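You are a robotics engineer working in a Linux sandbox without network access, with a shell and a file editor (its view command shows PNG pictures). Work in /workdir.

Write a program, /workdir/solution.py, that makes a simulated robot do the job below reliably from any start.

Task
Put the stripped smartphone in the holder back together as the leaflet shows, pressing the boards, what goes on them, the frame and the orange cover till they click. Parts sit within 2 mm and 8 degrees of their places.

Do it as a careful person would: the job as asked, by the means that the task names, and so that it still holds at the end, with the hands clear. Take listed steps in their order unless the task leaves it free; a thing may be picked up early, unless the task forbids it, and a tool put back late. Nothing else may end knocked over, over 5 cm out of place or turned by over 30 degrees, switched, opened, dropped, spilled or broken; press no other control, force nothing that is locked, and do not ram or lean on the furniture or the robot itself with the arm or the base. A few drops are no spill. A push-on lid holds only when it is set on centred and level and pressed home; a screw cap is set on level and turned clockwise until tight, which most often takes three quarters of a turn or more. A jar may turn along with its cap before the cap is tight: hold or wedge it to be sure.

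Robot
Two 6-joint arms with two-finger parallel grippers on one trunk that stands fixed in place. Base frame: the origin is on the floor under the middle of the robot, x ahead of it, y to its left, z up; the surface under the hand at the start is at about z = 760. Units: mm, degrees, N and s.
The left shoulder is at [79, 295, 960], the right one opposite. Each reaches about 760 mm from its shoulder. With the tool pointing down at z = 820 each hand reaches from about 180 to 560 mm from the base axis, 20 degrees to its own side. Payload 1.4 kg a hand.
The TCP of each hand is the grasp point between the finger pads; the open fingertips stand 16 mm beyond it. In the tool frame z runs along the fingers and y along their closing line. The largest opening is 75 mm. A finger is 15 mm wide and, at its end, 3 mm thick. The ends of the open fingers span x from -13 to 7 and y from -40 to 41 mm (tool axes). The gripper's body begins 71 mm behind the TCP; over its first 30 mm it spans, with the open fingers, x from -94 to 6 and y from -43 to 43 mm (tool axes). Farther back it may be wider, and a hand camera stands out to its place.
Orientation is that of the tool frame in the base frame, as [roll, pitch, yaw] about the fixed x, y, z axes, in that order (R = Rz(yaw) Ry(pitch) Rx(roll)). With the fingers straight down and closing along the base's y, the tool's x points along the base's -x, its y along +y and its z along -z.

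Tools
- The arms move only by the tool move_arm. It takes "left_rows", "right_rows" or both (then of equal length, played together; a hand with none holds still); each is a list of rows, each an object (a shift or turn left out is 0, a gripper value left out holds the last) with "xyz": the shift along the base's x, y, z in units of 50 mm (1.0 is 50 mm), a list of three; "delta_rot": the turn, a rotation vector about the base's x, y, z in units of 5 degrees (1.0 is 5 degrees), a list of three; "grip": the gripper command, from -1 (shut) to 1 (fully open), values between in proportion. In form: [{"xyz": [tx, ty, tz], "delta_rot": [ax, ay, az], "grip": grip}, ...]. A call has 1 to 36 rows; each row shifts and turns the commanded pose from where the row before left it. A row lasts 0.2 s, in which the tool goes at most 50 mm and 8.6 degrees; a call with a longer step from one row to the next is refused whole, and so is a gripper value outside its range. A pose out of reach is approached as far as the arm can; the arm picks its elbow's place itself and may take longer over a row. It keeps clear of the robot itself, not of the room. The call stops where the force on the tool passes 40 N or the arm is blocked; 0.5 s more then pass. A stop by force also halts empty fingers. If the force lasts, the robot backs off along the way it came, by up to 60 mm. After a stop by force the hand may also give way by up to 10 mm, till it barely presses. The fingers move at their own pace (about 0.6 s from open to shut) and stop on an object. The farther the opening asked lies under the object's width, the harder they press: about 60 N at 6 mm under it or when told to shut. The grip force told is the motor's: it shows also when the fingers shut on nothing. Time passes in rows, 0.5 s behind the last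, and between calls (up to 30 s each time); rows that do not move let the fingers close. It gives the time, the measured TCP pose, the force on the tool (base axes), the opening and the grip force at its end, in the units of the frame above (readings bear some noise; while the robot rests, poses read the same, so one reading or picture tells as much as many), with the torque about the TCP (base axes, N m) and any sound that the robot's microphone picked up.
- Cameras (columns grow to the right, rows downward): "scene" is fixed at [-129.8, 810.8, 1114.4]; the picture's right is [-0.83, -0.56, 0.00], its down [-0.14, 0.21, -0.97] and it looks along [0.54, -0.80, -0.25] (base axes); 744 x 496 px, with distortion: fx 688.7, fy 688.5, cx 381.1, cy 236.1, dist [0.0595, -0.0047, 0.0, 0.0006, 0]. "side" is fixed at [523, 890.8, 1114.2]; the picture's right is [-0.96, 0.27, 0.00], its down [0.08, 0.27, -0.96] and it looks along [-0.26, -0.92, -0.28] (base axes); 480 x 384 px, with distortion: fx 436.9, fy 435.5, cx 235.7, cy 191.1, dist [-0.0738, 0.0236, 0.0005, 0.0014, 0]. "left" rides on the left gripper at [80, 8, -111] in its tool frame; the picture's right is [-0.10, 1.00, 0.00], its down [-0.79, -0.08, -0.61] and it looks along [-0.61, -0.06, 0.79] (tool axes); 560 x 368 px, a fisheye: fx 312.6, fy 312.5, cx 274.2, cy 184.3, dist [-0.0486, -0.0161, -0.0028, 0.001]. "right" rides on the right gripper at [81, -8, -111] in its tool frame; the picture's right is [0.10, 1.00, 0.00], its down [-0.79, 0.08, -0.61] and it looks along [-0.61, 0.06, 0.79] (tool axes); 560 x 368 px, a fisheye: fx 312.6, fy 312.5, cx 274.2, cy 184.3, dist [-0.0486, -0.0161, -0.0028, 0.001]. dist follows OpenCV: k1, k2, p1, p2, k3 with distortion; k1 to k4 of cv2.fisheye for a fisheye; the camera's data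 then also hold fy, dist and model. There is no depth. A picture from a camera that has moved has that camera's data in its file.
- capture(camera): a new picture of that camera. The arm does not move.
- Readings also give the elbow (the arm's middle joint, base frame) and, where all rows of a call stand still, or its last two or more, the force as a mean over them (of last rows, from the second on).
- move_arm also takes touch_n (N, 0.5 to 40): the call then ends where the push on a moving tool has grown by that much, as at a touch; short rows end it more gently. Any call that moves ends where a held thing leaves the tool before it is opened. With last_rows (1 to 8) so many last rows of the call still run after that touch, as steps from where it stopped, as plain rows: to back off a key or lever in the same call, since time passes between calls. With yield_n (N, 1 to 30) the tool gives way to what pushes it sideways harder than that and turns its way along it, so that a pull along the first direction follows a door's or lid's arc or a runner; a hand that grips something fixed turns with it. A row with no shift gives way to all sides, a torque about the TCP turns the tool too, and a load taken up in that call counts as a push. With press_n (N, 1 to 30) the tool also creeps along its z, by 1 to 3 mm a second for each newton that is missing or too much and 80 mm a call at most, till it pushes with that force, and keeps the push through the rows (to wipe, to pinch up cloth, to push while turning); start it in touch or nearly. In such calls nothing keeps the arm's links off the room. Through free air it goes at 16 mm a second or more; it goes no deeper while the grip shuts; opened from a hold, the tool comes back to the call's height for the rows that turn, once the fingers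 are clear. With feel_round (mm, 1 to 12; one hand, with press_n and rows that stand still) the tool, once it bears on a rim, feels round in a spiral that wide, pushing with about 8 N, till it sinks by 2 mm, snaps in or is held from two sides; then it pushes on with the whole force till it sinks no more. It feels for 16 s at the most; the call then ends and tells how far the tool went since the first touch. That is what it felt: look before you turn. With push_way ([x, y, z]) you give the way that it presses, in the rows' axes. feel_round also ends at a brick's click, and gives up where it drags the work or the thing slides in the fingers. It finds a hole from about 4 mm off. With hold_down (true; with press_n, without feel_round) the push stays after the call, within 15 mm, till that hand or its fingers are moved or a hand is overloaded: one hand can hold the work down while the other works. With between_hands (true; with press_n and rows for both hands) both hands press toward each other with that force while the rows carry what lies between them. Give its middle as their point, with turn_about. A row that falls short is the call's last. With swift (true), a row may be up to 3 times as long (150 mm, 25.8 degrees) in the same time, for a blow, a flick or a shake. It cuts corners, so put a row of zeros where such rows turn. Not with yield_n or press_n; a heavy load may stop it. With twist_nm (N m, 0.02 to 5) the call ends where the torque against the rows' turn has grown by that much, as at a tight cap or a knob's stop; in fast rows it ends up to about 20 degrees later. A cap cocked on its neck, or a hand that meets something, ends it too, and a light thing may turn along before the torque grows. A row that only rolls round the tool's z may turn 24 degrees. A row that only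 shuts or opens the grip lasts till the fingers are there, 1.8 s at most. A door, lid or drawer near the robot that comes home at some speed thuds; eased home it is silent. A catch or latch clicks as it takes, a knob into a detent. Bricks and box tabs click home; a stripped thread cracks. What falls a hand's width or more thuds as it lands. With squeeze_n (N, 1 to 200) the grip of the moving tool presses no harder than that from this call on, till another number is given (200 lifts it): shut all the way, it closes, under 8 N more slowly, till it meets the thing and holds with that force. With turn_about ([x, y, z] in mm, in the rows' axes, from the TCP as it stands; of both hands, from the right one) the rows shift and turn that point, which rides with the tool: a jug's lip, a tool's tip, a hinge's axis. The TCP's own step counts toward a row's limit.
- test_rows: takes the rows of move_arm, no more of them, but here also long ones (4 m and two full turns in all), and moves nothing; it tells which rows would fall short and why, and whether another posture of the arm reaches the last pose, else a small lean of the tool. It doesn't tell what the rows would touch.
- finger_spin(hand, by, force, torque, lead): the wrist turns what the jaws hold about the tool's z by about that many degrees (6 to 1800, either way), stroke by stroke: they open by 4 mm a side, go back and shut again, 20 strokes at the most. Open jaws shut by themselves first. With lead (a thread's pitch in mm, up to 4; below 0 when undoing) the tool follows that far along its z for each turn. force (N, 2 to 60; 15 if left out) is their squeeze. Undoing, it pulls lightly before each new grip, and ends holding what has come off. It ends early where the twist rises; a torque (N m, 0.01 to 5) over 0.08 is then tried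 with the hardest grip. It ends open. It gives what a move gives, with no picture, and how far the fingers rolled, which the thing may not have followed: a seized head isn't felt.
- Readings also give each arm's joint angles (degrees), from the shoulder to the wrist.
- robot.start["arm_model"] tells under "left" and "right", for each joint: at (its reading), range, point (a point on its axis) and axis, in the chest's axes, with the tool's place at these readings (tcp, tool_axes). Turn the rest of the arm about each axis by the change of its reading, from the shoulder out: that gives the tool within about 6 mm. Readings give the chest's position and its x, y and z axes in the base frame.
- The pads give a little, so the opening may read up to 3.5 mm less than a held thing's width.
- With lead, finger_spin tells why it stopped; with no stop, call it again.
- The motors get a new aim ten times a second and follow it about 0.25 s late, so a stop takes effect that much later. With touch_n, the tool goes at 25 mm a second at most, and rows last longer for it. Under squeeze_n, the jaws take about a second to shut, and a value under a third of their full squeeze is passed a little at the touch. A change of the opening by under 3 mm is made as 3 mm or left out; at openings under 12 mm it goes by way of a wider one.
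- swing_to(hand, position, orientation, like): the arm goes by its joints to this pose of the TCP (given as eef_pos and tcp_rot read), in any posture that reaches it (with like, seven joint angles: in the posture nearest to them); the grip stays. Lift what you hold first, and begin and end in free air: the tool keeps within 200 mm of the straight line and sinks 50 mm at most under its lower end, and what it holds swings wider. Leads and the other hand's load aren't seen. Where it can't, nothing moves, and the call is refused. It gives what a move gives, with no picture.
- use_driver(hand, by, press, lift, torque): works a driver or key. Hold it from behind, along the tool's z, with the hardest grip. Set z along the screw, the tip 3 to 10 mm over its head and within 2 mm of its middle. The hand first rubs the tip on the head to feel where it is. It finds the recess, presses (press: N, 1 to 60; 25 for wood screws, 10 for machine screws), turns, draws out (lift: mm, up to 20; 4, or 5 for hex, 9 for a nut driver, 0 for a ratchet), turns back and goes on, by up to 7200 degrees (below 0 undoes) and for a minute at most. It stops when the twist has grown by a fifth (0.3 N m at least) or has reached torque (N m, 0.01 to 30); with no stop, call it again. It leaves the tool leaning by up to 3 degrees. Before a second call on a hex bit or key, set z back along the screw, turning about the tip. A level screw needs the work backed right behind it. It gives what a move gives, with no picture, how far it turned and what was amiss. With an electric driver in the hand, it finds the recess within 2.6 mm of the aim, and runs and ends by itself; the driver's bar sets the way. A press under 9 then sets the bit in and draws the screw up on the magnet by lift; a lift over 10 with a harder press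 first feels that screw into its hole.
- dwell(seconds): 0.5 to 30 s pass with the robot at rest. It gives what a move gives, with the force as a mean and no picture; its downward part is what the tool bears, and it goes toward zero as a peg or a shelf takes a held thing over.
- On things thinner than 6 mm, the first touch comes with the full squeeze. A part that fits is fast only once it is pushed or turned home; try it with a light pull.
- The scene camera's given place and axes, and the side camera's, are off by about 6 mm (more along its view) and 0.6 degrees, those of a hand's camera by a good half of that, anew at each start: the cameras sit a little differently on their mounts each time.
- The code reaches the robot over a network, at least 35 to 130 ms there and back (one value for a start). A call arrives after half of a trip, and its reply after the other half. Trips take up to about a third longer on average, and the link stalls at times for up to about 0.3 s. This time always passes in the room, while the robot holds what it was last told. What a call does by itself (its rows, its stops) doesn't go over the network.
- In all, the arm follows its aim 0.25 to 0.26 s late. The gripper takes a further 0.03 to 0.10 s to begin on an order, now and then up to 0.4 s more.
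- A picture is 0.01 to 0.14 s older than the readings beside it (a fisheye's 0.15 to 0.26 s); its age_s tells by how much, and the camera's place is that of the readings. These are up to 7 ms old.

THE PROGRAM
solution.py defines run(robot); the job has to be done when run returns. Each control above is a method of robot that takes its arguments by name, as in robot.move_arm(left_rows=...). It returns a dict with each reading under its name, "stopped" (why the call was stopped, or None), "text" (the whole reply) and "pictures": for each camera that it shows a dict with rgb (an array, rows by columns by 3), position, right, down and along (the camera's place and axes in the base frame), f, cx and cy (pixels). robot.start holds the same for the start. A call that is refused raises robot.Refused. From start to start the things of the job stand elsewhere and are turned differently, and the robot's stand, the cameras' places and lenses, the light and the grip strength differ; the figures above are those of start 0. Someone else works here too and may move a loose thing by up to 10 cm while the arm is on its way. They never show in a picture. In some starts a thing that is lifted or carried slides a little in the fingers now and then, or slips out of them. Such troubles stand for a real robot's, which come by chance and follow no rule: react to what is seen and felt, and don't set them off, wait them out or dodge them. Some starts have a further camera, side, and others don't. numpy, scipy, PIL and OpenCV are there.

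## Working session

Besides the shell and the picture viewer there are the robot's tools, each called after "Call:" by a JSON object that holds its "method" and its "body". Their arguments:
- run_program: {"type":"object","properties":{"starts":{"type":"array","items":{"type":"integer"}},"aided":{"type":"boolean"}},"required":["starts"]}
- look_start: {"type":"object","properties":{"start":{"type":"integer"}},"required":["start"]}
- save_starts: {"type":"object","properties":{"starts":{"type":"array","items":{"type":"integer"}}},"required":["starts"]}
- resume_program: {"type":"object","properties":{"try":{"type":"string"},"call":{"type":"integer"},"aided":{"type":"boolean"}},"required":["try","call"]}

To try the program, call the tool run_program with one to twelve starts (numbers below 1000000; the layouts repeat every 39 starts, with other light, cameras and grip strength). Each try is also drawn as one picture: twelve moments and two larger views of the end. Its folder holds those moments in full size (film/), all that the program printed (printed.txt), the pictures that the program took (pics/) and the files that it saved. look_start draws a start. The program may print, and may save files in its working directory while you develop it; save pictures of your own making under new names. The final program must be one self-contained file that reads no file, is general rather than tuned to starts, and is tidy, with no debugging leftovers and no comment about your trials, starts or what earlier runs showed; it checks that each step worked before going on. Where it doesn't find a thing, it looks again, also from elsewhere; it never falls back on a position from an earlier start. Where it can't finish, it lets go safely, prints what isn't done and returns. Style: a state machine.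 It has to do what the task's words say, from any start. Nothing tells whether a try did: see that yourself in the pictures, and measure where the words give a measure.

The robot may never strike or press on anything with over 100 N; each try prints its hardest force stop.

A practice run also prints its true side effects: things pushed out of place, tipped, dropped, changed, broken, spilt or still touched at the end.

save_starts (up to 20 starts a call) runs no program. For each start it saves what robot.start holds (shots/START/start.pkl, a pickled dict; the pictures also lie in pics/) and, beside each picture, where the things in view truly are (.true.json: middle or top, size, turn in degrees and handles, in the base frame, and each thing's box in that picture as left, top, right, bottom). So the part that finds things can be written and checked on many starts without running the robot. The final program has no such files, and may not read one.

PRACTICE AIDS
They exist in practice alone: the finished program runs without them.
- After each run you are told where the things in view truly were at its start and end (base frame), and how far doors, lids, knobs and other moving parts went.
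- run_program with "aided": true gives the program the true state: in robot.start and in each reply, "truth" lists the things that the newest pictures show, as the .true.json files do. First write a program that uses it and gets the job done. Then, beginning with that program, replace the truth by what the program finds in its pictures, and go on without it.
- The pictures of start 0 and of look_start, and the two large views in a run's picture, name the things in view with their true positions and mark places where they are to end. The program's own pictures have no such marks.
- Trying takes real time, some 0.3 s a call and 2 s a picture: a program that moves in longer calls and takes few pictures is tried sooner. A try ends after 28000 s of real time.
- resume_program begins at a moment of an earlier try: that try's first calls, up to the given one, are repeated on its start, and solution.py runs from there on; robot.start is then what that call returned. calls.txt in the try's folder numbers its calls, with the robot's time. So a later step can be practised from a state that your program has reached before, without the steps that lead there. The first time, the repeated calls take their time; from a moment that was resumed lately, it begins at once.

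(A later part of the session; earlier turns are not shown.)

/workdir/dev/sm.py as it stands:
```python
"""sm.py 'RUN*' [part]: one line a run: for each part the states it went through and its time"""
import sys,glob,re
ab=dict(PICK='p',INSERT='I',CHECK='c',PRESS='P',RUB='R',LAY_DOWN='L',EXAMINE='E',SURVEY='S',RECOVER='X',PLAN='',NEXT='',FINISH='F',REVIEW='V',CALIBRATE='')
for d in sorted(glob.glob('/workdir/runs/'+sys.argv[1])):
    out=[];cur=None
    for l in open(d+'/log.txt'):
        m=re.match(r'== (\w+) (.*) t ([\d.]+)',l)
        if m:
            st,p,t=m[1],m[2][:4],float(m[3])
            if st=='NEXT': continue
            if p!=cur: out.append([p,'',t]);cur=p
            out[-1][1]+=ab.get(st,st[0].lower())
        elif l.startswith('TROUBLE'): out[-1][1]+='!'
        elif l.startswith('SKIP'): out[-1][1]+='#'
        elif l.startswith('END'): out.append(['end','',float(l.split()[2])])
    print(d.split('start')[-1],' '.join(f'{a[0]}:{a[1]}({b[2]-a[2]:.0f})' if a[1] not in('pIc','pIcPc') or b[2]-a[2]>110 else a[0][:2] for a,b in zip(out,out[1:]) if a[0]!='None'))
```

```bash
cd /workdir/dev; ./pl '035_start234*' sim 2500; ./pl '035_start267*' mid 3000; ./pl '035_start270*' mid 2500
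```

```text
035_start234  hold (left, 1, 0, 0) shut -1.2 out 2.59 2.1 L [-0.05 0.49 2.53] yaw -0.5 L [0.35 -0.84 3.23] yaw 0.3 L [-0.48 -0.56 2.54] yaw -0.3 L [0.28 -0.67 3.22] yaw 0.2 L [-1.85 -2.21 0.8] yaw -0.4 L [0.66 0. 2.41] yaw -0.4 =LAY_DOWN O 2-0 hold (left, 1, 0, 0) shut -1.2 out 2.0 2.1 L [-0.02 0.78 2.61] yaw -0.2 L [-0.28 0.48 3.05] yaw 0.1 cornered [-1. 1.] [-0.11 -0.11 1.12] yaw -0.0 level [-0.08 0.09 1.24 -0.96 -0.09 0.12] O 2-0 S 1.36 [-0.04 -0.01 1.45 0.03 0.61 -0.06] =PRESS P True
035_start267  hold (left, 0, 90, -3) shut -0.8 out 6.06 4.0 L [0.89 -0.13 4.15] yaw 0.2 L [-0.75 0.2 0.44] yaw -0.2 L [0.3 -0.08 -0.3] yaw 0.2 cornered [-1. 1.] [1.1 -0.31 -0.53] yaw 0.4 O 8-1 S 0.66 [-0.13 0.38 1.32 0.37 0.11 -0.24] =PRESS P False P False S 0.64 [-0.16 0.05 1.04 0.34 0.45 -2.17] hold (left, 1, 0, 3) spot on holder 0.72 0.43 [0.34 -0.27 0.07 0.04 -0.1 0.] shut -1.3 out 5.13 4.0 =LAY_DOWN O 8-1 hold (left, 0, -90, 4) shut -1.1 out 3.58 4.0 L [-0.49 1.73 0.43] yaw 0.3 L [2.62 0.58 4.63] yaw 0.4 L [1.58 0.86 4.75] yaw 0.5 L [0.65 0.03 1.45] yaw -0.2 L [-0.09 1.34 -0.3] yaw 0.1 L [0.47 0.79 0.58] yaw 0.1 L [1.57 0.17 3.45] yaw -0.2 L [0.02 0.38 0.63] yaw 0.2 cornered [-1. 1.] [0.4 2.68 -0.59] yaw 0.3 O 8-1 S 0.59 [-0.16 -0.16 1. 0.21 -0.05 -0.07] =PRESS P True
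035_start270  hold (left, 0, -90, 0) shut -0.9 out 6.25 4.0 =LAY_DOWN O 8-0 hold (left, 0, 90, -3) shut -0.9 out 5.94 4.0 L [2.09 0.22 4.94] yaw 0.3 L [0.18 0.23 -0.3] yaw -0.2 cornered [-1. -1.] [2.97 1.1 -2.9] yaw -1.3 L [-0.71 2.8 -0.3] yaw 0.4 L [1.57 0.45 4.24] yaw 0.3 L [-0.04 -2.47 -0.3] yaw -0.3 L [-1.53 0.26 -0.3] yaw -0.3 L [-1.03 -1.11 0.34] yaw -0.3 L [-0.72 1.57 -0.26] yaw 0.1 L [-0.24 1.78 0.55] yaw 0.2 L [2.26 -0.4 4.09] yaw 0.4 cornered [-1. 1.] [2.43 -0.41 1.03] yaw 0.3 =LAY_DOWN O 8-0
```

```bash
cd /workdir/dev; rm -rf src_036; cp -r src src_036; cat ../solution.py; cat aid.py | head -60; python build.py /tmp/sol.py && python -m pyflakes /tmp/sol.py 2>&1 | head
```

```text
import sys; sys.path.insert(0,'/workdir/dev')
def run(robot):
    import aid; aid.go(robot, cheat=False, limit=2600, most=8)
"""dev: Job with a chosen subset of parts and true poses in place of the first survey"""
from pre import *
from t_plan import true_pose
import traceback
class Aided(Job):
    only=None;cheat=True;limit=2400;most=6
    @property
    def due(s):
        if s.robot.t>s.limit: return None
        return next((p for p in s.bench.parts if p not in s.bench.seated and p not in s.skipped and (s.only is None or p.name.split()[0] in s.only)),None)
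    skipped=()
    def setback(s,then):
        if s.part and s.setbacks[s.part]>=s.most and not s.arm.gripped and 'board' not in s.part.name:
            P('SKIP',s.part.name);s.skipped+=(s.part,);s.arm.lift(10) if apply(s.arm.hand,TIP)[2]<45 else 0;return State.NEXT
        return Job.setback(s,then)
    def survey(s):
        if s.surveys or not s.cheat: return Job.survey(s)
        s.surveys=1;TR=truth(devrun.startno())
        for p in s.bench.parts:
            q,tilt=true_pose(p,TR)
            if tilt>60: q=resting(p,q@turn('x',90 if tilt<130 else 180),q[:2,3],q[2,3])
            elif tilt>2: q=resting(p,q,q[:2,3],None)
            s.bench.note(p,q)
        s.doubtful={p for p,q in s.bench.poses.items() if q[2,2]<.999};return State.NEXT
def go(robot,cls=None,**kw):
    job=(cls or Aided)(devrun.Rec(robot));job.__dict__.update(kw)
    try: job.run()
    except Exception: P(traceback.format_exc());print('CRASH',traceback.format_exc()[-300:])
    P('END t',job.robot.t,'cpu',time.process_time(),'setbacks',{p and p.name:n for p,n in job.setbacks.items() if n});flush()
class Odd(Aided):
    cheat=False
    def __init__(s,robot):
        Aided.__init__(s,robot);TR=truth(devrun.startno());s.only=[]
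        for p in s.bench.parts:
            t=[t for n,t in TR.items() if n.endswith(p.name)][0]
            if t['tilt']>9 or p.small and (over_mat(t['w'])<7 or t['tilt']>2): s.only.append(p.name.split()[0])
        P('ODD',s.only)
    def insert(s):
        s.skipped+=(s.part,);P('DONE',s.part.name);s.hold=replace(s.hold,laid=None);return State.LAY_DOWN
unused: []
undefined: []
2567 lines; longest 142
python3.13: No module named pyflakes
```

Call:
{"method": "run_program", "body": {"starts": [303,304,306,309,287,297,292,294,298,301,308,310]}}

```text
start 303: the program ran to its end; ended at 1811 s after 1264 calls; force stops 0; side effects: none; picture: runs/036_start303/film.png
truly, at the start (base frame, mm): earpiece middle [512.0, 275.0, 769.0], turned -111.0 degrees; selfie camera middle [645.0, 293.0, 769.0], turned -176.0 degrees; headphone module middle [484.0, 270.0, 769.0], turned 169.0 degrees; vibration motor middle [475.0, 35.0, 769.0], turned 45.0 degrees; slim battery middle [628.0, -168.0, 769.0], turned -154.0 degrees; logic board middle [625.0, 225.0, 776.0], turned -90.0 degrees; charging board middle [640.0, -45.0, 776.0], turned -90.0 degrees; main camera middle [431.0, 35.0, 769.0], turned -47.0 degrees; wide camera middle [603.0, -47.0, 769.0], turned -170.0 degrees; shield can middle [460.0, 225.0, 775.0], turned -90.0 degrees; sim reader middle [460.0, 105.0, 775.0], turned -90.0 degrees; loudspeaker middle [423.0, 86.0, 769.0], turned 53.0 degrees; link strip middle [446.0, 309.0, 766.0], turned -155.0 degrees; connector clip middle [513.0, 15.0, 775.0], turned -90.0 degrees; mid frame middle [561.0, 414.0, 771.0], turned 14.0 degrees; rear cover middle [489.0, -166.0, 771.0], turned -42.0 degrees
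truly, at the end (base frame, mm): slim battery middle [610.0, 75.0, 788.0], turned -90.0 degrees; logic board middle [610.0, 121.0, 788.0], turned -90.0 degrees; charging board middle [604.0, 36.0, 788.0], turned -90.0 degrees; main camera middle [597.0, 131.0, 791.0], turned -90.0 degrees; shield can middle [598.0, 112.0, 789.0], turned -87.0 degrees; link strip middle [609.0, 72.0, 790.0], turned -93.0 degrees; connector clip middle [611.0, 110.0, 793.0], turned -91.0 degrees; mid frame middle [610.0, 90.0, 790.0], turned -90.0 degrees; rear cover middle [610.0, 90.0, 792.0], turned -90.0 degrees; job board middle [555.0, 90.0, 766.0], turned -90.0 degrees
Not done: link strip

start 304: the program ran to its end; ended at 1833 s after 1186 calls; force stops 0; side effects: none; picture: runs/036_start304/film.png
truly, at the start (base frame, mm): earpiece middle [429.0, 213.0, 769.0], turned 60.0 degrees; selfie camera middle [550.0, -160.0, 769.0], turned -112.0 degrees; headphone module middle [425.0, 58.0, 769.0], turned 130.0 degrees; vibration motor middle [463.0, 153.0, 769.0], turned -9.0 degrees; slim battery middle [448.0, -162.0, 769.0], turned 176.0 degrees; logic board middle [625.0, 175.0, 776.0], turned -90.0 degrees; charging board middle [640.0, -95.0, 776.0], turned -90.0 degrees; main camera middle [424.0, 259.0, 769.0], turned 66.0 degrees; wide camera middle [534.0, 354.0, 769.0], turned -31.0 degrees; shield can middle [460.0, 175.0, 775.0], turned -90.0 degrees; sim reader middle [460.0, 55.0, 775.0], turned -90.0 degrees; loudspeaker middle [509.0, -123.0, 769.0], turned 60.0 degrees; link strip middle [462.0, 238.0, 769.0], turned -75.0 degrees; connector clip middle [513.0, -35.0, 775.0], turned -90.0 degrees; mid frame middle [633.0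, 338.0, 771.0], turned -72.0 degrees; rear cover middle [693.0, -190.0, 771.0], turned 3.0 degrees
truly, at the end (base frame, mm): slim battery middle [609.0, 25.0, 788.0], turned -90.0 degrees; logic board middle [610.0, 71.0, 788.0], turned -90.0 degrees; charging board middle [603.0, -14.0, 788.0], turned -89.0 degrees; link strip middle [611.0, 25.0, 790.0], turned -91.0 degrees; mid frame middle [609.0, 40.0, 790.0], turned -91.0 degrees; rear cover middle [609.0, 40.0, 792.0], turned -91.0 degrees
The phone is assembled.

start 306: the program ran to its end; ended at 2154 s after 1440 calls; force stops 0; side effects: none; picture: runs/036_start306/film.png
truly, at the start (base frame, mm): earpiece middle [515.0, 277.0, 769.0], turned 109.0 degrees; selfie camera middle [666.0, -97.0, 769.0], turned 174.0 degrees; headphone module middle [415.0, 284.0, 766.0], turned 0.0 degrees; vibration motor middle [526.0, -185.0, 769.0], turned -121.0 degrees; slim battery middle [471.0, -125.0, 769.0], turned 141.0 degrees; logic board middle [625.0, 225.0, 776.0], turned -90.0 degrees; charging board middle [640.0, -45.0, 776.0], turned -90.0 degrees; main camera middle [641.0, 327.0, 769.0], turned -8.0 degrees; wide camera middle [429.0, 336.0, 769.0], turned -38.0 degrees; shield can middle [460.0, 225.0, 775.0], turned -90.0 degrees; sim reader middle [460.0, 105.0, 775.0], turned -90.0 degrees; loudspeaker middle [428.0, 154.0, 769.0], turned -25.0 degrees; link strip middle [411.0, -46.0, 763.0], turned -90.0 degrees; connector clip middle [513.0, 15.0, 775.0], turned -90.0 degrees; mid frame middle [524.0, 401.0, 771.0], turned -52.0 degrees; rear cover middle [661.0, -200.0, 771.0], turned -22.0 degrees
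truly, at the end (base frame, mm): earpiece middle [610.0, 151.0, 788.0], turned 90.0 degrees; headphone module middle [621.0, 145.0, 790.0], turned 74.0 degrees; slim battery middle [610.0, 75.0, 788.0], turned -90.0 degrees; logic board middle [610.0, 121.0, 788.0], turned -90.0 degrees; charging board middle [604.0, 36.0, 788.0], turned -89.0 degrees; main camera middle [597.0, 130.0, 791.0], turned 0.0 degrees; wide camera middle [622.0, 131.0, 790.0], turned -90.0 degrees; shield can middle [599.0, 112.0, 789.0], turned -89.0 degrees; sim reader middle [623.0, 113.0, 789.0], turned -89.0 degrees; loudspeaker middle [597.0, 36.0, 790.0], turned -89.0 degrees; link strip middle [611.0, 75.0, 790.0], turned -91.0 degrees; connector clip middle [611.0, 110.0, 793.0], turned -90.0 degrees; mid frame middle [610.0, 90.0, 791.0], turned -89.0 degrees; rear cover middle [610.0, 90.0, 792.0], turned -89.0 degrees; job board middle [555.0, 90.0, 766.0], turned -90.0 degrees
The phone is assembled.

start 309: the program ran to its end; ended at 2704 s after 1751 calls; force stops 2, the hardest at 40 N; side effects: none; picture: runs/036_start309/film.png
truly, at the start (base frame, mm): earpiece middle [525.0, -200.0, 769.0], turned 123.0 degrees; selfie camera middle [660.0, 221.0, 769.0], turned -177.0 degrees; headphone module middle [658.0, -180.0, 769.0], turned -107.0 degrees; vibration motor middle [464.0, 155.0, 769.0], turned 64.0 degrees; slim battery middle [457.0, -143.0, 769.0], turned 118.0 degrees; logic board middle [625.0, 125.0, 776.0], turned -90.0 degrees; charging board middle [640.0, -145.0, 776.0], turned -90.0 degrees; main camera middle [682.0, 284.0, 769.0], turned -141.0 degrees; wide camera middle [489.0, 187.0, 769.0], turned -119.0 degrees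; shield can middle [460.0, 125.0, 775.0], turned -90.0 degrees; sim reader middle [460.0, 5.0, 775.0], turned -90.0 degrees; loudspeaker middle [561.0, -186.0, 769.0], turned 27.0 degrees; link strip middle [457.0, -34.0, 769.0], turned -27.0 degrees; connector clip middle [513.0, -85.0, 775.0], turned -90.0 degrees; mid frame middle [564.0, 294.0, 771.0], turned -114.0 degrees; rear cover middle [574.0, -325.0, 771.0], turned -123.0 degrees
truly, at the end (base frame, mm): selfie camera middle [592.0, 50.0, 788.0], turned -180.0 degrees; vibration motor middle [627.0, -64.0, 788.0], turned 45.0 degrees; slim battery middle [610.0, -24.0, 788.0], turned -90.0 degrees; logic board middle [609.0, 21.0, 788.0], turned -89.0 degrees; charging board middle [604.0, -63.0, 788.0], turned -89.0 degrees; main camera middle [682.0, 284.0, 769.0], turned -141.0 degrees; wide camera middle [621.0, 32.0, 790.0], turned 180.0 degrees; shield can middle [598.0, 12.0, 789.0], turned -89.0 degrees; sim reader middle [623.0, 13.0, 789.0], turned -90.0 degrees; loudspeaker middle [597.0, -64.0, 790.0], turned 90.0 degrees; link strip middle [611.0, -24.0, 790.0], turned 91.0 degrees; connector clip middle [611.0, 10.0, 793.0], turned -88.0 degrees; mid frame middle [609.0, -10.0, 792.0], turned -89.0 degrees; rear cover middle [609.0, -10.0, 793.0], turned -89.0 degrees
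Not done: main camera, rear cover, a part that came unclicked

start 287: the program ran to its end; ended at 1479 s after 1000 calls; force stops 0; side effects: none; picture: runs/036_start287/film.png
truly, at the start (base frame, mm): earpiece middle [229.0, -179.0, 769.0], turned 104.0 degrees; selfie camera middle [216.0, 107.0, 766.0], turned 55.0 degrees; headphone module middle [274.0, -193.0, 769.0], turned 90.0 degrees; vibration motor middle [335.0, -34.0, 769.0], turned -23.0 degrees; slim battery middle [299.0, -255.0, 769.0], turned -132.0 degrees; logic board middle [425.0, 75.0, 776.0], turned -90.0 degrees; charging board middle [440.0, -195.0, 776.0], turned -90.0 degrees; main camera middle [231.0, 30.0, 769.0], turned -140.0 degrees; wide camera middle [474.0, -49.0, 769.0], turned 40.0 degrees; shield can middle [260.0, 75.0, 775.0], turned -90.0 degrees; sim reader middle [260.0, -45.0, 775.0], turned -90.0 degrees; loudspeaker middle [461.0, 74.0, 769.0], turned 28.0 degrees; link strip middle [238.0, -66.0, 769.0], turned 103.0 degrees; connector clip middle [313.0, -135.0, 775.0], turned -90.0 degrees; mid frame middle [354.0, 247.0, 771.0], turned -17.0 degrees; rear cover middle [329.0, -375.0, 771.0], turned -14.0 degrees
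truly, at the end (base frame, mm): vibration motor middle [428.0, -115.0, 788.0], turned -16.0 degrees; slim battery middle [411.0, -75.0, 788.0], turned -90.0 degrees; logic board middle [410.0, -29.0, 788.0], turned -90.0 degrees; charging board middle [404.0, -114.0, 788.0], turned -90.0 degrees; main camera middle [398.0, -19.0, 791.0], turned 180.0 degrees; wide camera middle [423.0, -19.0, 790.0], turned -1.0 degrees; shield can middle [399.0, -38.0, 789.0], turned -89.0 degrees; sim reader middle [424.0, -37.0, 789.0], turned -90.0 degrees; loudspeaker middle [397.0, -114.0, 790.0], turned 89.0 degrees; link strip middle [412.0, -75.0, 790.0], turned 89.0 degrees; connector clip middle [412.0, -40.0, 793.0], turned -90.0 degrees; mid frame middle [410.0, -60.0, 790.0], turned -90.0 degrees; rear cover middle [410.0, -60.0, 792.0], turned -90.0 degrees; job board middle [355.0, -60.0, 766.0], turned -90.0 degrees; phone chassis middle [410.0, -60.0, 785.0], turned -90.0 degrees; phone holder middle [411.0, -67.0, 775.0], turned -90.0 degrees
The phone is assembled.

start 297: the program ran to its end; ended at 1606 s after 1001 calls; force stops 0; side effects: none; picture: runs/036_start297/film.png
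truly, at the start (base frame, mm): earpiece middle [390.0, -19.0, 769.0], turned -173.0 degrees; selfie camera middle [527.0, 168.0, 769.0], turned 52.0 degrees; headphone module middle [466.0, 431.0, 764.0], turned 19.0 degrees; vibration motor middle [505.0, 226.0, 769.0], turned -178.0 degrees; slim battery middle [363.0, -153.0, 769.0], turned 23.0 degrees; logic board middle [475.0, 225.0, 776.0], turned -90.0 degrees; charging board middle [490.0, -45.0, 776.0], turned -90.0 degrees; main camera middle [260.0, -32.0, 763.0], turned 169.0 degrees; wide camera middle [306.0, -48.0, 769.0], turned 99.0 degrees; shield can middle [310.0, 225.0, 775.0], turned -90.0 degrees; sim reader middle [310.0, 105.0, 775.0], turned -90.0 degrees; loudspeaker middle [278.0, 72.0, 769.0], turned 127.0 degrees; link strip middle [330.0, 228.0, 769.0], turned 141.0 degrees; connector clip middle [363.0, 15.0, 775.0], turned -90.0 degrees; mid frame middle [344.0, 378.0, 771.0], turned -61.0 degrees; rear cover middle [467.0, -157.0, 771.0], turned -90.0 degrees
truly, at the end (base frame, mm): headphone module middle [477.0, 148.0, 788.0], turned -90.0 degrees; slim battery middle [460.0, 75.0, 788.0], turned -90.0 degrees; logic board middle [460.0, 121.0, 788.0], turned -90.0 degrees; charging board middle [454.0, 36.0, 788.0], turned -90.0 degrees; main camera middle [448.0, 131.0, 791.0], turned -179.0 degrees; wide camera middle [472.0, 131.0, 790.0], turned 1.0 degrees; shield can middle [449.0, 112.0, 789.0], turned -91.0 degrees; sim reader middle [474.0, 113.0, 789.0], turned -90.0 degrees; loudspeaker middle [447.0, 36.0, 790.0], turned 91.0 degrees; link strip middle [462.0, 75.0, 790.0], turned -90.0 degrees; connector clip middle [462.0, 110.0, 793.0], turned -91.0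 degrees; mid frame middle [460.0, 90.0, 790.0], turned -90.0 degrees; rear cover middle [460.0, 90.0, 792.0], turned -90.0 degrees; job board middle [405.0, 90.0, 766.0], turned -90.0 degrees; picture frame strut middle [475.0, -576.0, 798.0], turned to 0.0 degrees (shut -88.0, open 0.0); phone chassis middle [460.0, 90.0, 785.0], turned -90.0 degrees
truly, parts that move: picture frame strut turns from -88 (shut) to 0 (open) degrees: 0 at the start, 0 to 0 on the way, 0 at the end
The phone is assembled.

start 292: the program ran to its end; ended at 1670 s after 1100 calls; force stops 0; side effects: none; picture: runs/036_start292/film.png
truly, at the start (base frame, mm): earpiece middle [470.0, -173.0, 769.0], turned 53.0 degrees; selfie camera middle [386.0, 278.0, 769.0], turned 25.0 degrees; headphone module middle [405.0, 196.0, 769.0], turned 158.0 degrees; vibration motor middle [431.0, 305.0, 769.0], turned -6.0 degrees; slim battery middle [629.0, -178.0, 769.0], turned 97.0 degrees; logic board middle [575.0, 175.0, 776.0], turned -90.0 degrees; charging board middle [590.0, -95.0, 776.0], turned -90.0 degrees; main camera middle [393.0, -23.0, 769.0], turned 94.0 degrees; wide camera middle [623.0, 126.0, 769.0], turned 28.0 degrees; shield can middle [410.0, 175.0, 775.0], turned -90.0 degrees; sim reader middle [410.0, 55.0, 775.0], turned -90.0 degrees; loudspeaker middle [485.0, -36.0, 769.0], turned 113.0 degrees; link strip middle [441.0, 108.0, 769.0], turned 152.0 degrees; connector clip middle [463.0, -35.0, 775.0], turned -90.0 degrees; mid frame middle [573.0, 334.0, 771.0], turned -73.0 degrees; rear cover middle [588.0, -276.0, 770.0], turned -177.0 degrees
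truly, at the end (base frame, mm): selfie camera middle [543.0, 99.0, 788.0], turned 0.0 degrees; headphone module middle [577.0, 98.0, 788.0], turned 90.0 degrees; vibration motor middle [577.0, -15.0, 788.0], turned 0.0 degrees; slim battery middle [560.0, 25.0, 788.0], turned -90.0 degrees; logic board middle [560.0, 71.0, 788.0], turned -91.0 degrees; charging board middle [554.0, -14.0, 788.0], turned -89.0 degrees; main camera middle [548.0, 81.0, 791.0], turned 90.0 degrees; wide camera middle [572.0, 81.0, 790.0], turned 90.0 degrees; shield can middle [548.0, 62.0, 789.0], turned -90.0 degrees; sim reader middle [573.0, 62.0, 789.0], turned -91.0 degrees; loudspeaker middle [547.0, -14.0, 790.0], turned 90.0 degrees; link strip middle [417.0, -4.0, 769.0], turned -150.0 degrees; connector clip middle [561.0, 60.0, 793.0], turned -91.0 degrees; mid frame middle [560.0, 40.0, 790.0], turned -90.0 degrees; rear cover middle [560.0, 40.0, 792.0], turned -90.0 degrees; job board middle [505.0, 40.0, 766.0], turned -90.0 degrees
Not done: link strip

start 294: the program ran to its end; ended at 1489 s after 993 calls; force stops 0; side effects: none; picture: runs/036_start294/film.png
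truly, at the start (base frame, mm): earpiece middle [451.0, -169.0, 769.0], turned 5.0 degrees; selfie camera middle [567.0, -18.0, 769.0], turned -89.0 degrees; headphone module middle [412.0, -116.0, 769.0], turned 122.0 degrees; vibration motor middle [405.0, -200.0, 769.0], turned 61.0 degrees; slim battery middle [397.0, -265.0, 769.0], turned 93.0 degrees; logic board middle [525.0, 125.0, 776.0], turned -90.0 degrees; charging board middle [540.0, -145.0, 776.0], turned -90.0 degrees; main camera middle [335.0, 166.0, 769.0], turned 115.0 degrees; wide camera middle [420.0, 200.0, 769.0], turned -96.0 degrees; shield can middle [360.0, 125.0, 775.0], turned -90.0 degrees; sim reader middle [360.0, 5.0, 775.0], turned -90.0 degrees; loudspeaker middle [341.0, -174.0, 769.0], turned 42.0 degrees; link strip middle [588.0, -269.0, 766.0], turned -121.0 degrees; connector clip middle [413.0, -85.0, 775.0], turned -90.0 degrees; mid frame middle [456.0, 310.0, 771.0], turned -87.0 degrees; rear cover middle [500.0, -255.0, 771.0], turned -90.0 degrees
truly, at the end (base frame, mm): slim battery middle [509.0, -25.0, 788.0], turned -90.0 degrees; logic board middle [510.0, 21.0, 788.0], turned -90.0 degrees; charging board middle [504.0, -64.0, 788.0], turned -89.0 degrees; main camera middle [497.0, 31.0, 791.0], turned -90.0 degrees; wide camera middle [522.0, 31.0, 790.0], turned -90.0 degrees; shield can middle [498.0, 12.0, 789.0], turned -89.0 degrees; sim reader middle [523.0, 13.0, 789.0], turned -90.0 degrees; loudspeaker middle [497.0, -64.0, 790.0], turned -90.0 degrees; link strip middle [511.0, -25.0, 790.0], turned -90.0 degrees; connector clip middle [511.0, 10.0, 793.0], turned -90.0 degrees; mid frame middle [510.0, -10.0, 790.0], turned -90.0 degrees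; rear cover middle [510.0, -10.0, 792.0], turned -90.0 degrees; job board middle [455.0, -10.0, 766.0], turned -90.0 degrees
The phone is assembled.

start 298: the program ran to its end; ended at 1728 s after 1232 calls; force stops 0; side effects: none; picture: runs/036_start298/film.png
truly, at the start (base frame, mm): earpiece middle [497.0, -178.0, 769.0], turned 45.0 degrees; selfie camera middle [574.0, 20.0, 769.0], turned -44.0 degrees; headphone module middle [432.0, -57.0, 769.0], turned 21.0 degrees; vibration motor middle [419.0, 152.0, 769.0], turned -41.0 degrees; slim battery middle [395.0, -150.0, 769.0], turned -90.0 degrees; logic board middle [525.0, 125.0, 776.0], turned -90.0 degrees; charging board middle [540.0, -145.0, 776.0], turned -90.0 degrees; main camera middle [377.0, -93.0, 769.0], turned 138.0 degrees; wide camera middle [321.0, -166.0, 769.0], turned -2.0 degrees; shield can middle [360.0, 125.0, 775.0], turned -90.0 degrees; sim reader middle [360.0, 5.0, 775.0], turned -90.0 degrees; loudspeaker middle [321.0, -76.0, 769.0], turned -178.0 degrees; link strip middle [379.0, 214.0, 769.0], turned 71.0 degrees; connector clip middle [413.0, -85.0, 775.0], turned -90.0 degrees; mid frame middle [466.0, 270.0, 771.0], turned -90.0 degrees; rear cover middle [463.0, -270.0, 771.0], turned -135.0 degrees
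truly, at the end (base frame, mm): earpiece middle [504.0, 71.0, 792.0], turned 89.0 degrees; selfie camera middle [487.0, 70.0, 792.0], turned -91.0 degrees; headphone module middle [521.0, 67.0, 791.0], turned -91.0 degrees; vibration motor middle [519.0, -46.0, 788.0], turned 66.0 degrees; slim battery middle [395.0, -150.0, 769.0], turned -90.0 degrees; logic board middle [525.0, 125.0, 776.0], turned -90.0 degrees; charging board middle [339.0, -29.0, 769.0], turned -90.0 degrees; main camera middle [377.0, -93.0, 769.0], turned 138.0 degrees; wide camera middle [321.0, -166.0, 769.0], turned -2.0 degrees; shield can middle [360.0, 125.0, 775.0], turned -90.0 degrees; sim reader middle [360.0, 5.0, 775.0], turned -90.0 degrees; loudspeaker middle [321.0, -76.0, 769.0], turned -178.0 degrees; link strip middle [379.0, 214.0, 769.0], turned 71.0 degrees; connector clip middle [413.0, -85.0, 775.0], turned -90.0 degrees; mid frame middle [466.0, 270.0, 771.0], turned -90.0 degrees; rear cover middle [463.0, -270.0, 771.0], turned -135.0 degrees
Not done: charging board, logic board, sim reader, shield can, wide camera, main camera, loudspeaker, battery, link strip, connector clip, mid frame, rear cover

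start 301: the program ran to its end; ended at 1409 s after 983 calls; force stops 0; side effects: none; picture: runs/036_start301/film.png
truly, at the start (base frame, mm): earpiece middle [463.0, 388.0, 769.0], turned 111.0 degrees; selfie camera middle [287.0, -125.0, 769.0], turned 155.0 degrees; headphone module middle [223.0, 280.0, 769.0], turned -97.0 degrees; vibration motor middle [274.0, 286.0, 769.0], turned -44.0 degrees; slim battery middle [245.0, 15.0, 769.0], turned 140.0 degrees; logic board middle [425.0, 225.0, 776.0], turned -90.0 degrees; charging board middle [440.0, -45.0, 776.0], turned -90.0 degrees; main camera middle [335.0, 230.0, 769.0], turned -177.0 degrees; wide camera middle [238.0, 342.0, 769.0], turned -141.0 degrees; shield can middle [260.0, 225.0, 775.0], turned -90.0 degrees; sim reader middle [260.0, 105.0, 775.0], turned -90.0 degrees; loudspeaker middle [381.0, -100.0, 769.0], turned 119.0 degrees; link strip middle [341.0, 13.0, 769.0], turned 94.0 degrees; connector clip middle [313.0, 15.0, 775.0], turned -90.0 degrees; mid frame middle [354.0, 408.0, 771.0], turned -60.0 degrees; rear cover middle [458.0, -207.0, 771.0], turned -119.0 degrees
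truly, at the end (base frame, mm): earpiece middle [411.0, 151.0, 788.0], turned 90.0 degrees; headphone module middle [428.0, 148.0, 788.0], turned 90.0 degrees; vibration motor middle [429.0, 35.0, 788.0], turned -69.0 degrees; slim battery middle [411.0, 75.0, 788.0], turned -90.0 degrees; logic board middle [411.0, 121.0, 788.0], turned -90.0 degrees; charging board middle [405.0, 36.0, 788.0], turned -90.0 degrees; main camera middle [398.0, 131.0, 791.0], turned -180.0 degrees; wide camera middle [423.0, 131.0, 790.0], turned 1.0 degrees; shield can middle [399.0, 112.0, 789.0], turned -92.0 degrees; sim reader middle [424.0, 113.0, 789.0], turned -91.0 degrees; loudspeaker middle [398.0, 36.0, 790.0], turned 90.0 degrees; link strip middle [412.0, 75.0, 790.0], turned -90.0 degrees; connector clip middle [412.0, 110.0, 793.0], turned -89.0 degrees; mid frame middle [411.0, 90.0, 790.0], turned -90.0 degrees; rear cover middle [411.0, 90.0, 792.0], turned -90.0 degrees; picture frame strut middle [425.0, -576.0, 798.0], turned to 0.0 degrees (shut -88.0, open 0.0)
truly, parts that move: picture frame strut turns from -88 (shut) to 0 (open) degrees: 0 at the start, 0 to 0 on the way, 0 at the end
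The phone is assembled.

start 308: the program ran to its end; ended at 1167 s after 792 calls; force stops 0; side effects: none; picture: runs/036_start308/film.png
truly, at the start (base frame, mm): earpiece middle [400.0, 265.0, 769.0], turned 145.0 degrees; selfie camera middle [284.0, 103.0, 769.0], turned -80.0 degrees; headphone module middle [261.0, 308.0, 763.0], turned 47.0 degrees; vibration motor middle [319.0, 281.0, 769.0], turned -142.0 degrees; slim battery middle [299.0, 159.0, 769.0], turned -170.0 degrees; logic board middle [475.0, 225.0, 776.0], turned -90.0 degrees; charging board middle [490.0, -45.0, 776.0], turned -90.0 degrees; main camera middle [519.0, 149.0, 769.0], turned 11.0 degrees; wide camera middle [397.0, 59.0, 769.0], turned -104.0 degrees; shield can middle [310.0, 225.0, 775.0], turned -90.0 degrees; sim reader middle [310.0, 105.0, 775.0], turned -90.0 degrees; loudspeaker middle [329.0, -146.0, 769.0], turned 78.0 degrees; link strip middle [292.0, 65.0, 766.0], turned 12.0 degrees; connector clip middle [363.0, 15.0, 775.0], turned -90.0 degrees; mid frame middle [391.0, 391.0, 771.0], turned -39.0 degrees; rear cover middle [485.0, -182.0, 771.0], turned -13.0 degrees
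truly, at the end (base frame, mm): earpiece middle [460.0, 151.0, 788.0], turned 90.0 degrees; selfie camera middle [443.0, 150.0, 788.0], turned 90.0 degrees; headphone module middle [261.0, 308.0, 763.0], turned 47.0 degrees; vibration motor middle [478.0, 35.0, 788.0], turned 60.0 degrees; slim battery middle [460.0, 75.0, 788.0], turned -90.0 degrees; logic board middle [460.0, 121.0, 788.0], turned -89.0 degrees; charging board middle [454.0, 36.0, 788.0], turned -89.0 degrees; main camera middle [447.0, 131.0, 791.0], turned -89.0 degrees; wide camera middle [472.0, 131.0, 790.0], turned 180.0 degrees; shield can middle [449.0, 112.0, 789.0], turned -90.0 degrees; sim reader middle [473.0, 113.0, 789.0], turned -90.0 degrees; loudspeaker middle [447.0, 36.0, 790.0], turned 91.0 degrees; link strip middle [461.0, 75.0, 790.0], turned -90.0 degrees; connector clip middle [461.0, 110.0, 793.0], turned -90.0 degrees; mid frame middle [460.0, 90.0, 790.0], turned -90.0 degrees; rear cover middle [460.0, 90.0, 792.0], turned -90.0 degrees
Not done: headphone module

start 310: the program ran to its end; ended at 1653 s after 1086 calls; force stops 0; side effects: none; picture: runs/036_start310/film.png
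truly, at the start (base frame, mm): earpiece middle [360.0, 306.0, 763.0], turned -62.0 degrees; selfie camera middle [430.0, 328.0, 769.0], turned -25.0 degrees; headphone module middle [589.0, -77.0, 769.0], turned 11.0 degrees; vibration motor middle [452.0, 2.0, 769.0], turned 93.0 degrees; slim battery middle [392.0, -114.0, 769.0], turned -107.0 degrees; logic board middle [575.0, 225.0, 776.0], turned -90.0 degrees; charging board middle [590.0, -45.0, 776.0], turned -90.0 degrees; main camera middle [420.0, 259.0, 769.0], turned -80.0 degrees; wide camera middle [501.0, -40.0, 769.0], turned 51.0 degrees; shield can middle [410.0, 225.0, 775.0], turned -90.0 degrees; sim reader middle [410.0, 105.0, 775.0], turned -90.0 degrees; loudspeaker middle [471.0, -185.0, 769.0], turned -81.0 degrees; link strip middle [425.0, 205.0, 769.0], turned -142.0 degrees; connector clip middle [463.0, 15.0, 775.0], turned -90.0 degrees; mid frame middle [574.0, 397.0, 771.0], turned 169.0 degrees; rear cover middle [564.0, -244.0, 771.0], turned 118.0 degrees
truly, at the end (base frame, mm): slim battery middle [559.0, 76.0, 788.0], turned -90.0 degrees; logic board middle [559.0, 121.0, 788.0], turned -90.0 degrees; link strip middle [560.0, 76.0, 790.0], turned 91.0 degrees; mid frame middle [559.0, 91.0, 790.0], turned -90.0 degrees; rear cover middle [559.0, 91.0, 792.0], turned -90.0 degrees; job board middle [505.0, 90.0, 766.0], turned -90.0 degrees; phone chassis middle [559.0, 91.0, 785.0], turned -90.0 degrees; picture frame strut middle [575.0, -576.0, 798.0], turned to 0.0 degrees (shut -88.0, open 0.0); phone holder middle [559.0, 83.0, 775.0], turned -90.0 degrees
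truly, parts that move: picture frame strut turns from -88 (shut) to 0 (open) degrees: 0 at the start, 0 to 0 on the way, 0 at the end
The phone is assembled.
```

```bash
cd /workdir/dev; python sm.py '036*'; ./pl '036_start303*' link 3500; ./pl '036_start292*' link 3500
```

```text
287 he self:EpSEpLEpLEpIc(337) ea vi char:apIc(96) lo si sh wide:EpIc(90) ma loud:pXEpIc(128) ba link:apIcPc(79) co mi re
292 he se ea vi char:apIc(102) lo si sh wide:EpIc(79) ma lo batt:pLpXEpIc(198) link:apLpESESEESE#(304) co mi rear:pLpIc(123)
294 he self:ppXEpIc(157) ea vibr:ppI!XLpIc(141) char:apIc(68) lo si sh wi ma lo ba link:aEpIcPc(101) co mid :pIc(170) re
297 head:EpLEpLEpLEpLEpIc(358) se ea vibr:EpXE(53) logi:pL(42) vi char:apIc(77) lo sim :pIcPc(114) sh wi main:EpIc(75) lo batt:pLpIc(106) link:apIcPc(78) co mi re
298 he se ea vibr:pILpIc(248) char:apILpILpILpILpILpILpIcRcRcpLpILF(1172)
301 head:EpLpIc(152) se ea vibr:ppIc(62) char:apIc(79) lo sim :pILpIcPc(250) sh wide:EpIc(82) ma lo batt:pI!XLpIc(102) link:apIcPc(73) co mi re
303 he se ea vi char:apLpIc(114) lo sim :pIcpIcPc(158) sh wide:EpLpIc(162) ma loud:EpIcpIc(182) batt:pEEpLpIc(138) link:apI!XcPcRcPc#(120) co mid :pIcRcRcPc(192) rear:pIcPc(112)
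304 head:EpIc(114) self:ppLpIc(122) ea vi char:apIc(85) lo si sh wi main:EpIc(69) lo ba link:apIcPc(93) conn:pIcPcpIcPc(128) mid :pLpIcpLpIcPcRcPc(394) rear:EpLEpIcPc(158)
306 head:EpLpIc(170) self:pESEpLpIc(191) ea vibr:pLpIc(118) char:apLpIc(111) lo sim :pIcpIcPc(128) shie:pIcEScpLpIcPc(292) wide:EpIc(143) main:EpIc(67) lo batt:pLpIc(108) link:apLpIcPc(118) co mi rear:pLpIcEScpLpIcPc(332)
308 head:E!XE!XE!XE!XE!XE!XE!XE!XE!#(54) se ea vibr:pEEppIc(110) char:apIc(70) lo si sh wi ma lo ba link:apXEpIcPc(102) co mi rear:pLpIc(109)
309 head:pLpI!XLpIc(228) self:pIcpLpIc(201) earp:pLpIc(112) vibr:pIc(118) char:a(12) self:c(6) char:apIc(78) logi:pXEpIcPc(164) sim :pIcPcpIcPc(207) shie:pIcRcPc(113) wi main:ESE(92) rear:pL(58) main:pES!XE#(57) lo batt:pLpIc(99) link:apIcPcPcRcPc(261) conn:pIcPc(233) mid :pXESpLpIcPc(279) rear:pIcEV(135) mid :cPcV(72)
310 head:pLpIc(131) se earp:EpIc(89) vibr:pLppppIc(135) char:apIc(78) lo sim :pIcPc(111) sh wide:pILpIc(240) ma lo batt:ppI!XEEpIc(122) link:apIcPc(79) co mid :pLpIc(106) rear:EpLpIc(119)
036_start303  hold (left, 0, 90, -2) shut -0.9 out 0.27 1.8TROUBLE the part slipped out of the fingers stopped in row 3 (left hand): the held thing left the tool; the commanded pose is now the measured one S 0.76 [-0.22 -2.68 0.87 0.25 -4.5 -2.05] =PRESS P False P False S 0.91 [1.92 -4.29 -0.19 -0.44 -10.4 0.1] =RUB rubbed [-0.51 1.] [-0.96 2.5 -1.49] rubbed [-0.51 1.] [-3.2 4.03 -1.86] S 0.74 [1.97 -3.53 0.08 -0.49 -10.79 0.23] =PRESS P False P False S 0.74 [1.7 -3.26 0.66 -0.41 -5.88 0.37]
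036_start292  hold (left, 0, -90, 0) shut -1.1 out 0.01 1.8 =LAY_DOWN O 7-0 hold (left, 0, 90, -3) =EXAMINE =SURVEY =EXAMINE =SURVEY =EXAMINE =EXAMINE =SURVEY =EXAMINE
```

```bash
cd /workdir/dev; grep -n -A48 "== PLAN link strip" /workdir/runs/036_start292/log.txt | cut -c1-170 | grep -v "bench share" | head -90
```

```text
392:== PLAN link strip t 1139.3 cpu 111
393-  hold ('left', 0, -90, 0) -4.7 (0, 0) [-150.    -40.      0.      0.      0.    120.01]
394-== PICK link strip t 1139.3 cpu 114
395-  spot 0.54 [-0.57  0.18  0.    0.    0.   -0.5 ]
396-  near share 0.90 like 0.20 [ 0.29  0.3   0.   -0.01  0.    0.  ]
397-  near share 0.89 like 0.21 [-0.12  0.06  0.   -0.01  0.    0.06]
398-  at grasp 4 [ 0.93  0.92  0.23  0.13  0.2  -0.23] [26.2  56.4  66.67 59.26 88.7  -5.  ]
399-  held share 0.87 like 0.13 [-0.   -0.03  1.76  0.32 -0.01 -0.35]
400-  shut -1.1 out 0.01 1.8
401-== LAY_DOWN link strip t 1160.2 cpu 115
402-  opened 10.0 0.1 [-0.09  0.1  -0.08] {'snap': 7, 'pop': 0}
403-== NEXT link strip t 1176.3 cpu 115
404:== PLAN link strip t 1176.3 cpu 115
405-  hold ('left', 0, 90, -3) -0.6 (0, 0) False
406-== PICK link strip t 1176.3 cpu 115
407-  spot -0.33 [-11.82  -2.55   0.     0.     0.     2.95]
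408-== EXAMINE link strip t 1185.5 cpu 115
409-  not here [-150.35  -41.01    2.77]
410-== NEXT link strip t 1198.3 cpu 119
411-== SURVEY link strip t 1198.3 cpu 119
412-  found mid frame 1.40 0.0 [ 12.8  294.8    0.     0.     0.    16.66]
413-  found rear cover 1.26 0.0 [  25.2  -317.6     0.      0.      0.    -84.68]
414-  found connector clip 1.02 6.8 [-97.82 -76.3    6.8    0.     0.     3.32]
415-  found link strip 0.20 -6.0 [100.06 274.86  -6.     0.     0.     4.66]
416-== NEXT link strip t 1234.2 cpu 136
417:== PLAN link strip t 1234.2 cpu 136
418-== EXAMINE link strip t 1234.2 cpu 136
419-  not here [100.06 274.86  -3.23]
420-== NEXT link strip t 1269.3 cpu 141
421-== SURVEY link strip t 1269.3 cpu 141
422-  found rear cover 1.06 0.0 [  26.   -318.      0.      0.      0.    -86.69]
423-  found mid frame 1.06 0.0 [  8.   294.     0.     0.     0.    11.33]
424-  found connector clip 1.15 6.8 [-97.34 -75.55   6.8    0.     0.    -2.01]
425-  found link strip 0.29 -6.0 [105.1  292.14  -6.     0.     0.   159.33]
426-== NEXT link strip t 1307.6 cpu 158
427:== PLAN link strip t 1307.6 cpu 158
428-== EXAMINE link strip t 1307.6 cpu 158
429-  examined link strip 0.35 -6.0 [109.76 286.34  -6.     0.     0.    -8.01]
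430:== PLAN link strip t 1339.9 cpu 161
431-== EXAMINE link strip t 1339.9 cpu 162
432-  not here [111.2  286.99  -2.19]
433-== NEXT link strip t 1350.1 cpu 167
434-== SURVEY link strip t 1350.1 cpu 167
435-  found rear cover 1.35 0.0 [  26.4  -317.2     0.      0.      0.    -85.35]
436-  found mid frame 1.33 0.0 [  8. 294.   0.   0.   0.  12.]
437-  found connector clip 0.99 6.8 [-97.82 -76.3    6.8    0.     0.     3.32]
438-  found link strip 0.28 -6.0 [109.76 292.74  -6.     0.     0.   160.  ]
439-== NEXT link strip t 1388.7 cpu 186
440:== PLAN link strip t 1388.7 cpu 186
441-== EXAMINE link strip t 1388.7 cpu 186
443-  examined link strip 0.35 -6.0 [109.76 288.52  -6.     0.     0.    -6.  ]
444:== PLAN link strip t 1419.4 cpu 190
445-SKIP link strip
446-== NEXT link strip t 1424.3 cpu 190
447-== PLAN connector clip t 1424.3 cpu 190
448-  hold ('left', 1, 0, 3) 0.2 (-12.1, 0) False
449-== PICK connector clip t 1424.3 cpu 192
450-  spot 0.84 [ 1.26  0.69  0.    0.    0.   -4.59]
452-  near share 0.62 like 0.43 [-0.57 -0.19 -0.   -0.    0.   -0.43]
454-  near share 0.70 like 0.46 [ 0.41  0.07 -0.    0.    0.01  0.24]
455-  at grasp 6 [-0.48 -0.66  0.02  0.08  0.18  0.24] [ 43.4   51.48  75.82  31.26 107.83  33.65]
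457-  held share 0.56 like 0.42 [ 0.    0.03  1.47  0.09  1.44 -0.01]
458-  shut -0.8 out -1.08 0.4
459-== INSERT connector clip t 1450.5 cpu 195
460-  q [ 28.06  53.96  64.3   36.17 102.87  21.77]
461-  held share 0.48 like 0.57 [ 0.01 -0.17 -0.04  0.21  0.12 -0.15]
462-  landed 2 [-0.5  -0.01  3.22] -> [0.72 0.33 2.06] yaw -0.1
463-  opened 9.2 0.0 [0.31 0.5  0.09] {'snap': 7, 'pop': 0}
464-== CHECK connector clip t 1468.5 cpu 196
465-  fits [ 0.3   0.29  0.3   0.05 -0.16] [-0.04  0.28  1.41 -1.68  1.02 -0.91]
466-  sight connector clip score 0.30 [-0.04  0.28  1.41 -1.68  1.02 -0.91]
467-== PRESS connector clip t 1474.0 cpu 196
468-  pressed [-1.2  0.9 18.4] True [-3.7   3.94 -1.19]
469-== CHECK connector clip t 1486.7 cpu 197
470-== NEXT connector clip t 1486.7 cpu 197
471-== PLAN mid frame t 1486.7 cpu 197
472-  hold ('left', 0, 90, -3) -4.0 (0, 0) False
473-== PICK mid frame t 1486.7 cpu 198
474-  spot 1.06 [-0.17 -0.78  0.    0.    0.    0.  ]
475-  near share 0.77 like 0.48 [ 0.06  0.05  0.01 -0.01  0.   -0.03]
476-  near share 0.55 like 0.49 [ 0.12  0.55  0.02 -0.    0.    0.26]
477-  at grasp 3 [ 0.72  1.11 -0.22  0.2  -0.03  0.18] [-17.49  72.54  44.1   68.47  59.29  79.74]
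478-  held share 0.77 like 0.34 [ 0.07 -0.05  0.16 -0.18 -0.19 -0.19]
479-  shut -0.8 out 6.29 4.0
480-== INSERT mid frame t 1508.2 cpu 199
481-  q [ 14.79  69.34  43.19  60.84  59.44 103.77]
482-  held share 0.58 like 0.42 [-0.07  0.03 -0.11  0.83  0.11  0.05]
483-  landed 4 [-0.63 -0.12  6.63] -> [-0.6  -1.8   1.86] yaw -0.2
484-  dragged 0 [1.83]
485-  dragged 1 [-1.65  1.5   1.91  2.56]
```

```bash
cd /workdir/dev; grep -n -A30 "== PLAN link strip" /workdir/runs/036_start303/log.txt | cut -c1-170 | head -50; grep -n -A22 "== NEXT None" /workdir/runs/036_start308/log.txt | cut -c1-170|head -30; grep "found head" /workdir/runs/036_start308/log.txt
```

```text
476:== PLAN link strip t 1324.4 cpu 124
477-  hold ('left', 0, 90, -2) 2.6 (0, 0) False
478-== PICK link strip t 1324.4 cpu 126
479-  spot 0.72 [-1.24 -1.58  0.    0.    0.   -1.49]
480-  near share 0.81 like 0.35 [ 0.29 -0.36 -0.    0.    0.   -0.09]
481-  near share 0.77 like 0.34 [ 0.16 -0.04 -0.    0.    0.   -0.09]
482-  at grasp 5 [-0.84 -0.04 -0.23 -0.01  0.16 -0.08] [-5.2  58.25 67.38 67.79 85.38 15.43]
483-  held share 0.84 like 0.18 [-0.04  0.04  1.64  1.56 -0.   -0.07]
484-  shut -0.9 out 0.27 1.8
485-== INSERT link strip t 1346.4 cpu 127
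486-  q [ 15.37  69.54  36.6   59.47  78.5  101.89]
487-  held share 0.86 like 0.14 [ 0.    0.28 -0.26  1.09  0.04 -0.09]
488-TROUBLE the part slipped out of the fingers stopped in row 3 (left hand): the held thing left the tool; the commanded pose is now the measured one
489-== RECOVER link strip t 1354.8 cpu 127
490-== CHECK link strip t 1356.7 cpu 127
491-  fits [0.62 0.76 0.62 0.72 0.4 ] [-0.22 -2.68  0.87  0.25 -4.5  -2.05]
492-  sight link strip score 0.76 [-0.22 -2.68  0.87  0.25 -4.5  -2.05]
493:== PLAN link strip t 1363.8 cpu 128
494-== PRESS link strip t 1363.8 cpu 128
495-  pressed [ 0.8  0.6 13.6] False [-3.31 -2.92  0.45]
496-  pressed [-7.   3.5  1.9] False [ 4.78 -4.28  6.65]
497-  lift short 17.54 18
498-== CHECK link strip t 1379.3 cpu 129
499-  fits [0.7  0.89 0.91 0.88 0.4 ] [  1.92  -4.29  -0.19  -0.44 -10.4    0.1 ]
500-  sight link strip score 0.91 [  1.92  -4.29  -0.19  -0.44 -10.4    0.1 ]
501:== PLAN link strip t 1384.2 cpu 129
502-== RUB link strip t 1384.2 cpu 130
503-  rubbed [-0.51  1.  ] [-0.96  2.5  -1.49]
504-  rubbed [-0.51  1.  ] [-3.2   4.03 -1.86]
505-== CHECK link strip t 1400.0 cpu 130
506-  fits [0.56 0.74 0.7  0.65 0.23] [  1.97  -3.53   0.08  -0.49 -10.79   0.23]
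507-  sight link strip score 0.74 [  1.97  -3.53   0.08  -0.49 -10.79   0.23]
508:== PLAN link strip t 1404.8 cpu 131
509-== PRESS link strip t 1404.8 cpu 132
510-  pressed [-0.5  0.3 12.8] False [-1.1  -3.69  0.78]
511-  pressed [-6.2  3.4  2. ] False [ 4.17 -5.29  5.48]
512-  lift short 13.9 18
513-  lift short 7.98 18
514-== CHECK link strip t 1425.5 cpu 133
515-  fits [ 0.5   0.72  0.74  0.64 -0.  ] [ 1.7  -3.26  0.66 -0.41 -5.88  0.37]
516-  sight link strip score 0.74 [ 1.7  -3.26  0.66 -0.41 -5.88  0.37]
517:== PLAN link strip t 1430.5 cpu 133
518-SKIP link strip
519-== NEXT link strip t 1430.5 cpu 134
520-== PLAN connector clip t 1430.5 cpu 134
521-  hold ('left', 1, 0, 3) 0.2 (-12.1, 0) False
522-== PICK connector clip t 1430.5 cpu 135
523-  spot 0.98 [ 1.21 -0.03  0.    0.    0.   -2.29]
524-  near share 0.86 like 0.68 [-0.63 -0.07 -0.    0.    0.01  0.45]
525-  near share 0.86 like 0.66 [ 0.22 -0.03 -0.    0.    0.   -0.4 ]
19:== NEXT None t 37.7 cpu 34
20-== PLAN headphone module t 37.7 cpu 34
21-== EXAMINE headphone module t 37.7 cpu 34
22-TROUBLE the right arm can't get to its goal None
23-== RECOVER headphone module t 71.9 cpu 34
24-== EXAMINE headphone module t 71.9 cpu 34
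25-TROUBLE the right arm can't get to its goal None
26-== RECOVER headphone module t 74.5 cpu 34
27-== EXAMINE headphone module t 74.5 cpu 34
28-TROUBLE the right arm can't get to its goal None
29-== RECOVER headphone module t 77.1 cpu 34
30-== EXAMINE headphone module t 77.1 cpu 34
31-TROUBLE the right arm can't get to its goal None
32-== RECOVER headphone module t 79.6 cpu 35
33-== EXAMINE headphone module t 79.6 cpu 35
34-TROUBLE the right arm can't get to its goal None
35-== RECOVER headphone module t 82.2 cpu 35
36-== EXAMINE headphone module t 82.2 cpu 35
37-TROUBLE the right arm can't get to its goal None
38-== RECOVER headphone module t 84.7 cpu 35
39-== EXAMINE headphone module t 84.7 cpu 35
40-TROUBLE the right arm can't get to its goal None
41-== RECOVER headphone module t 87.3 cpu 35
  found headphone module 1.00 -6.0 [-200.28  217.72   -6.      0.      0.    136.61]
```

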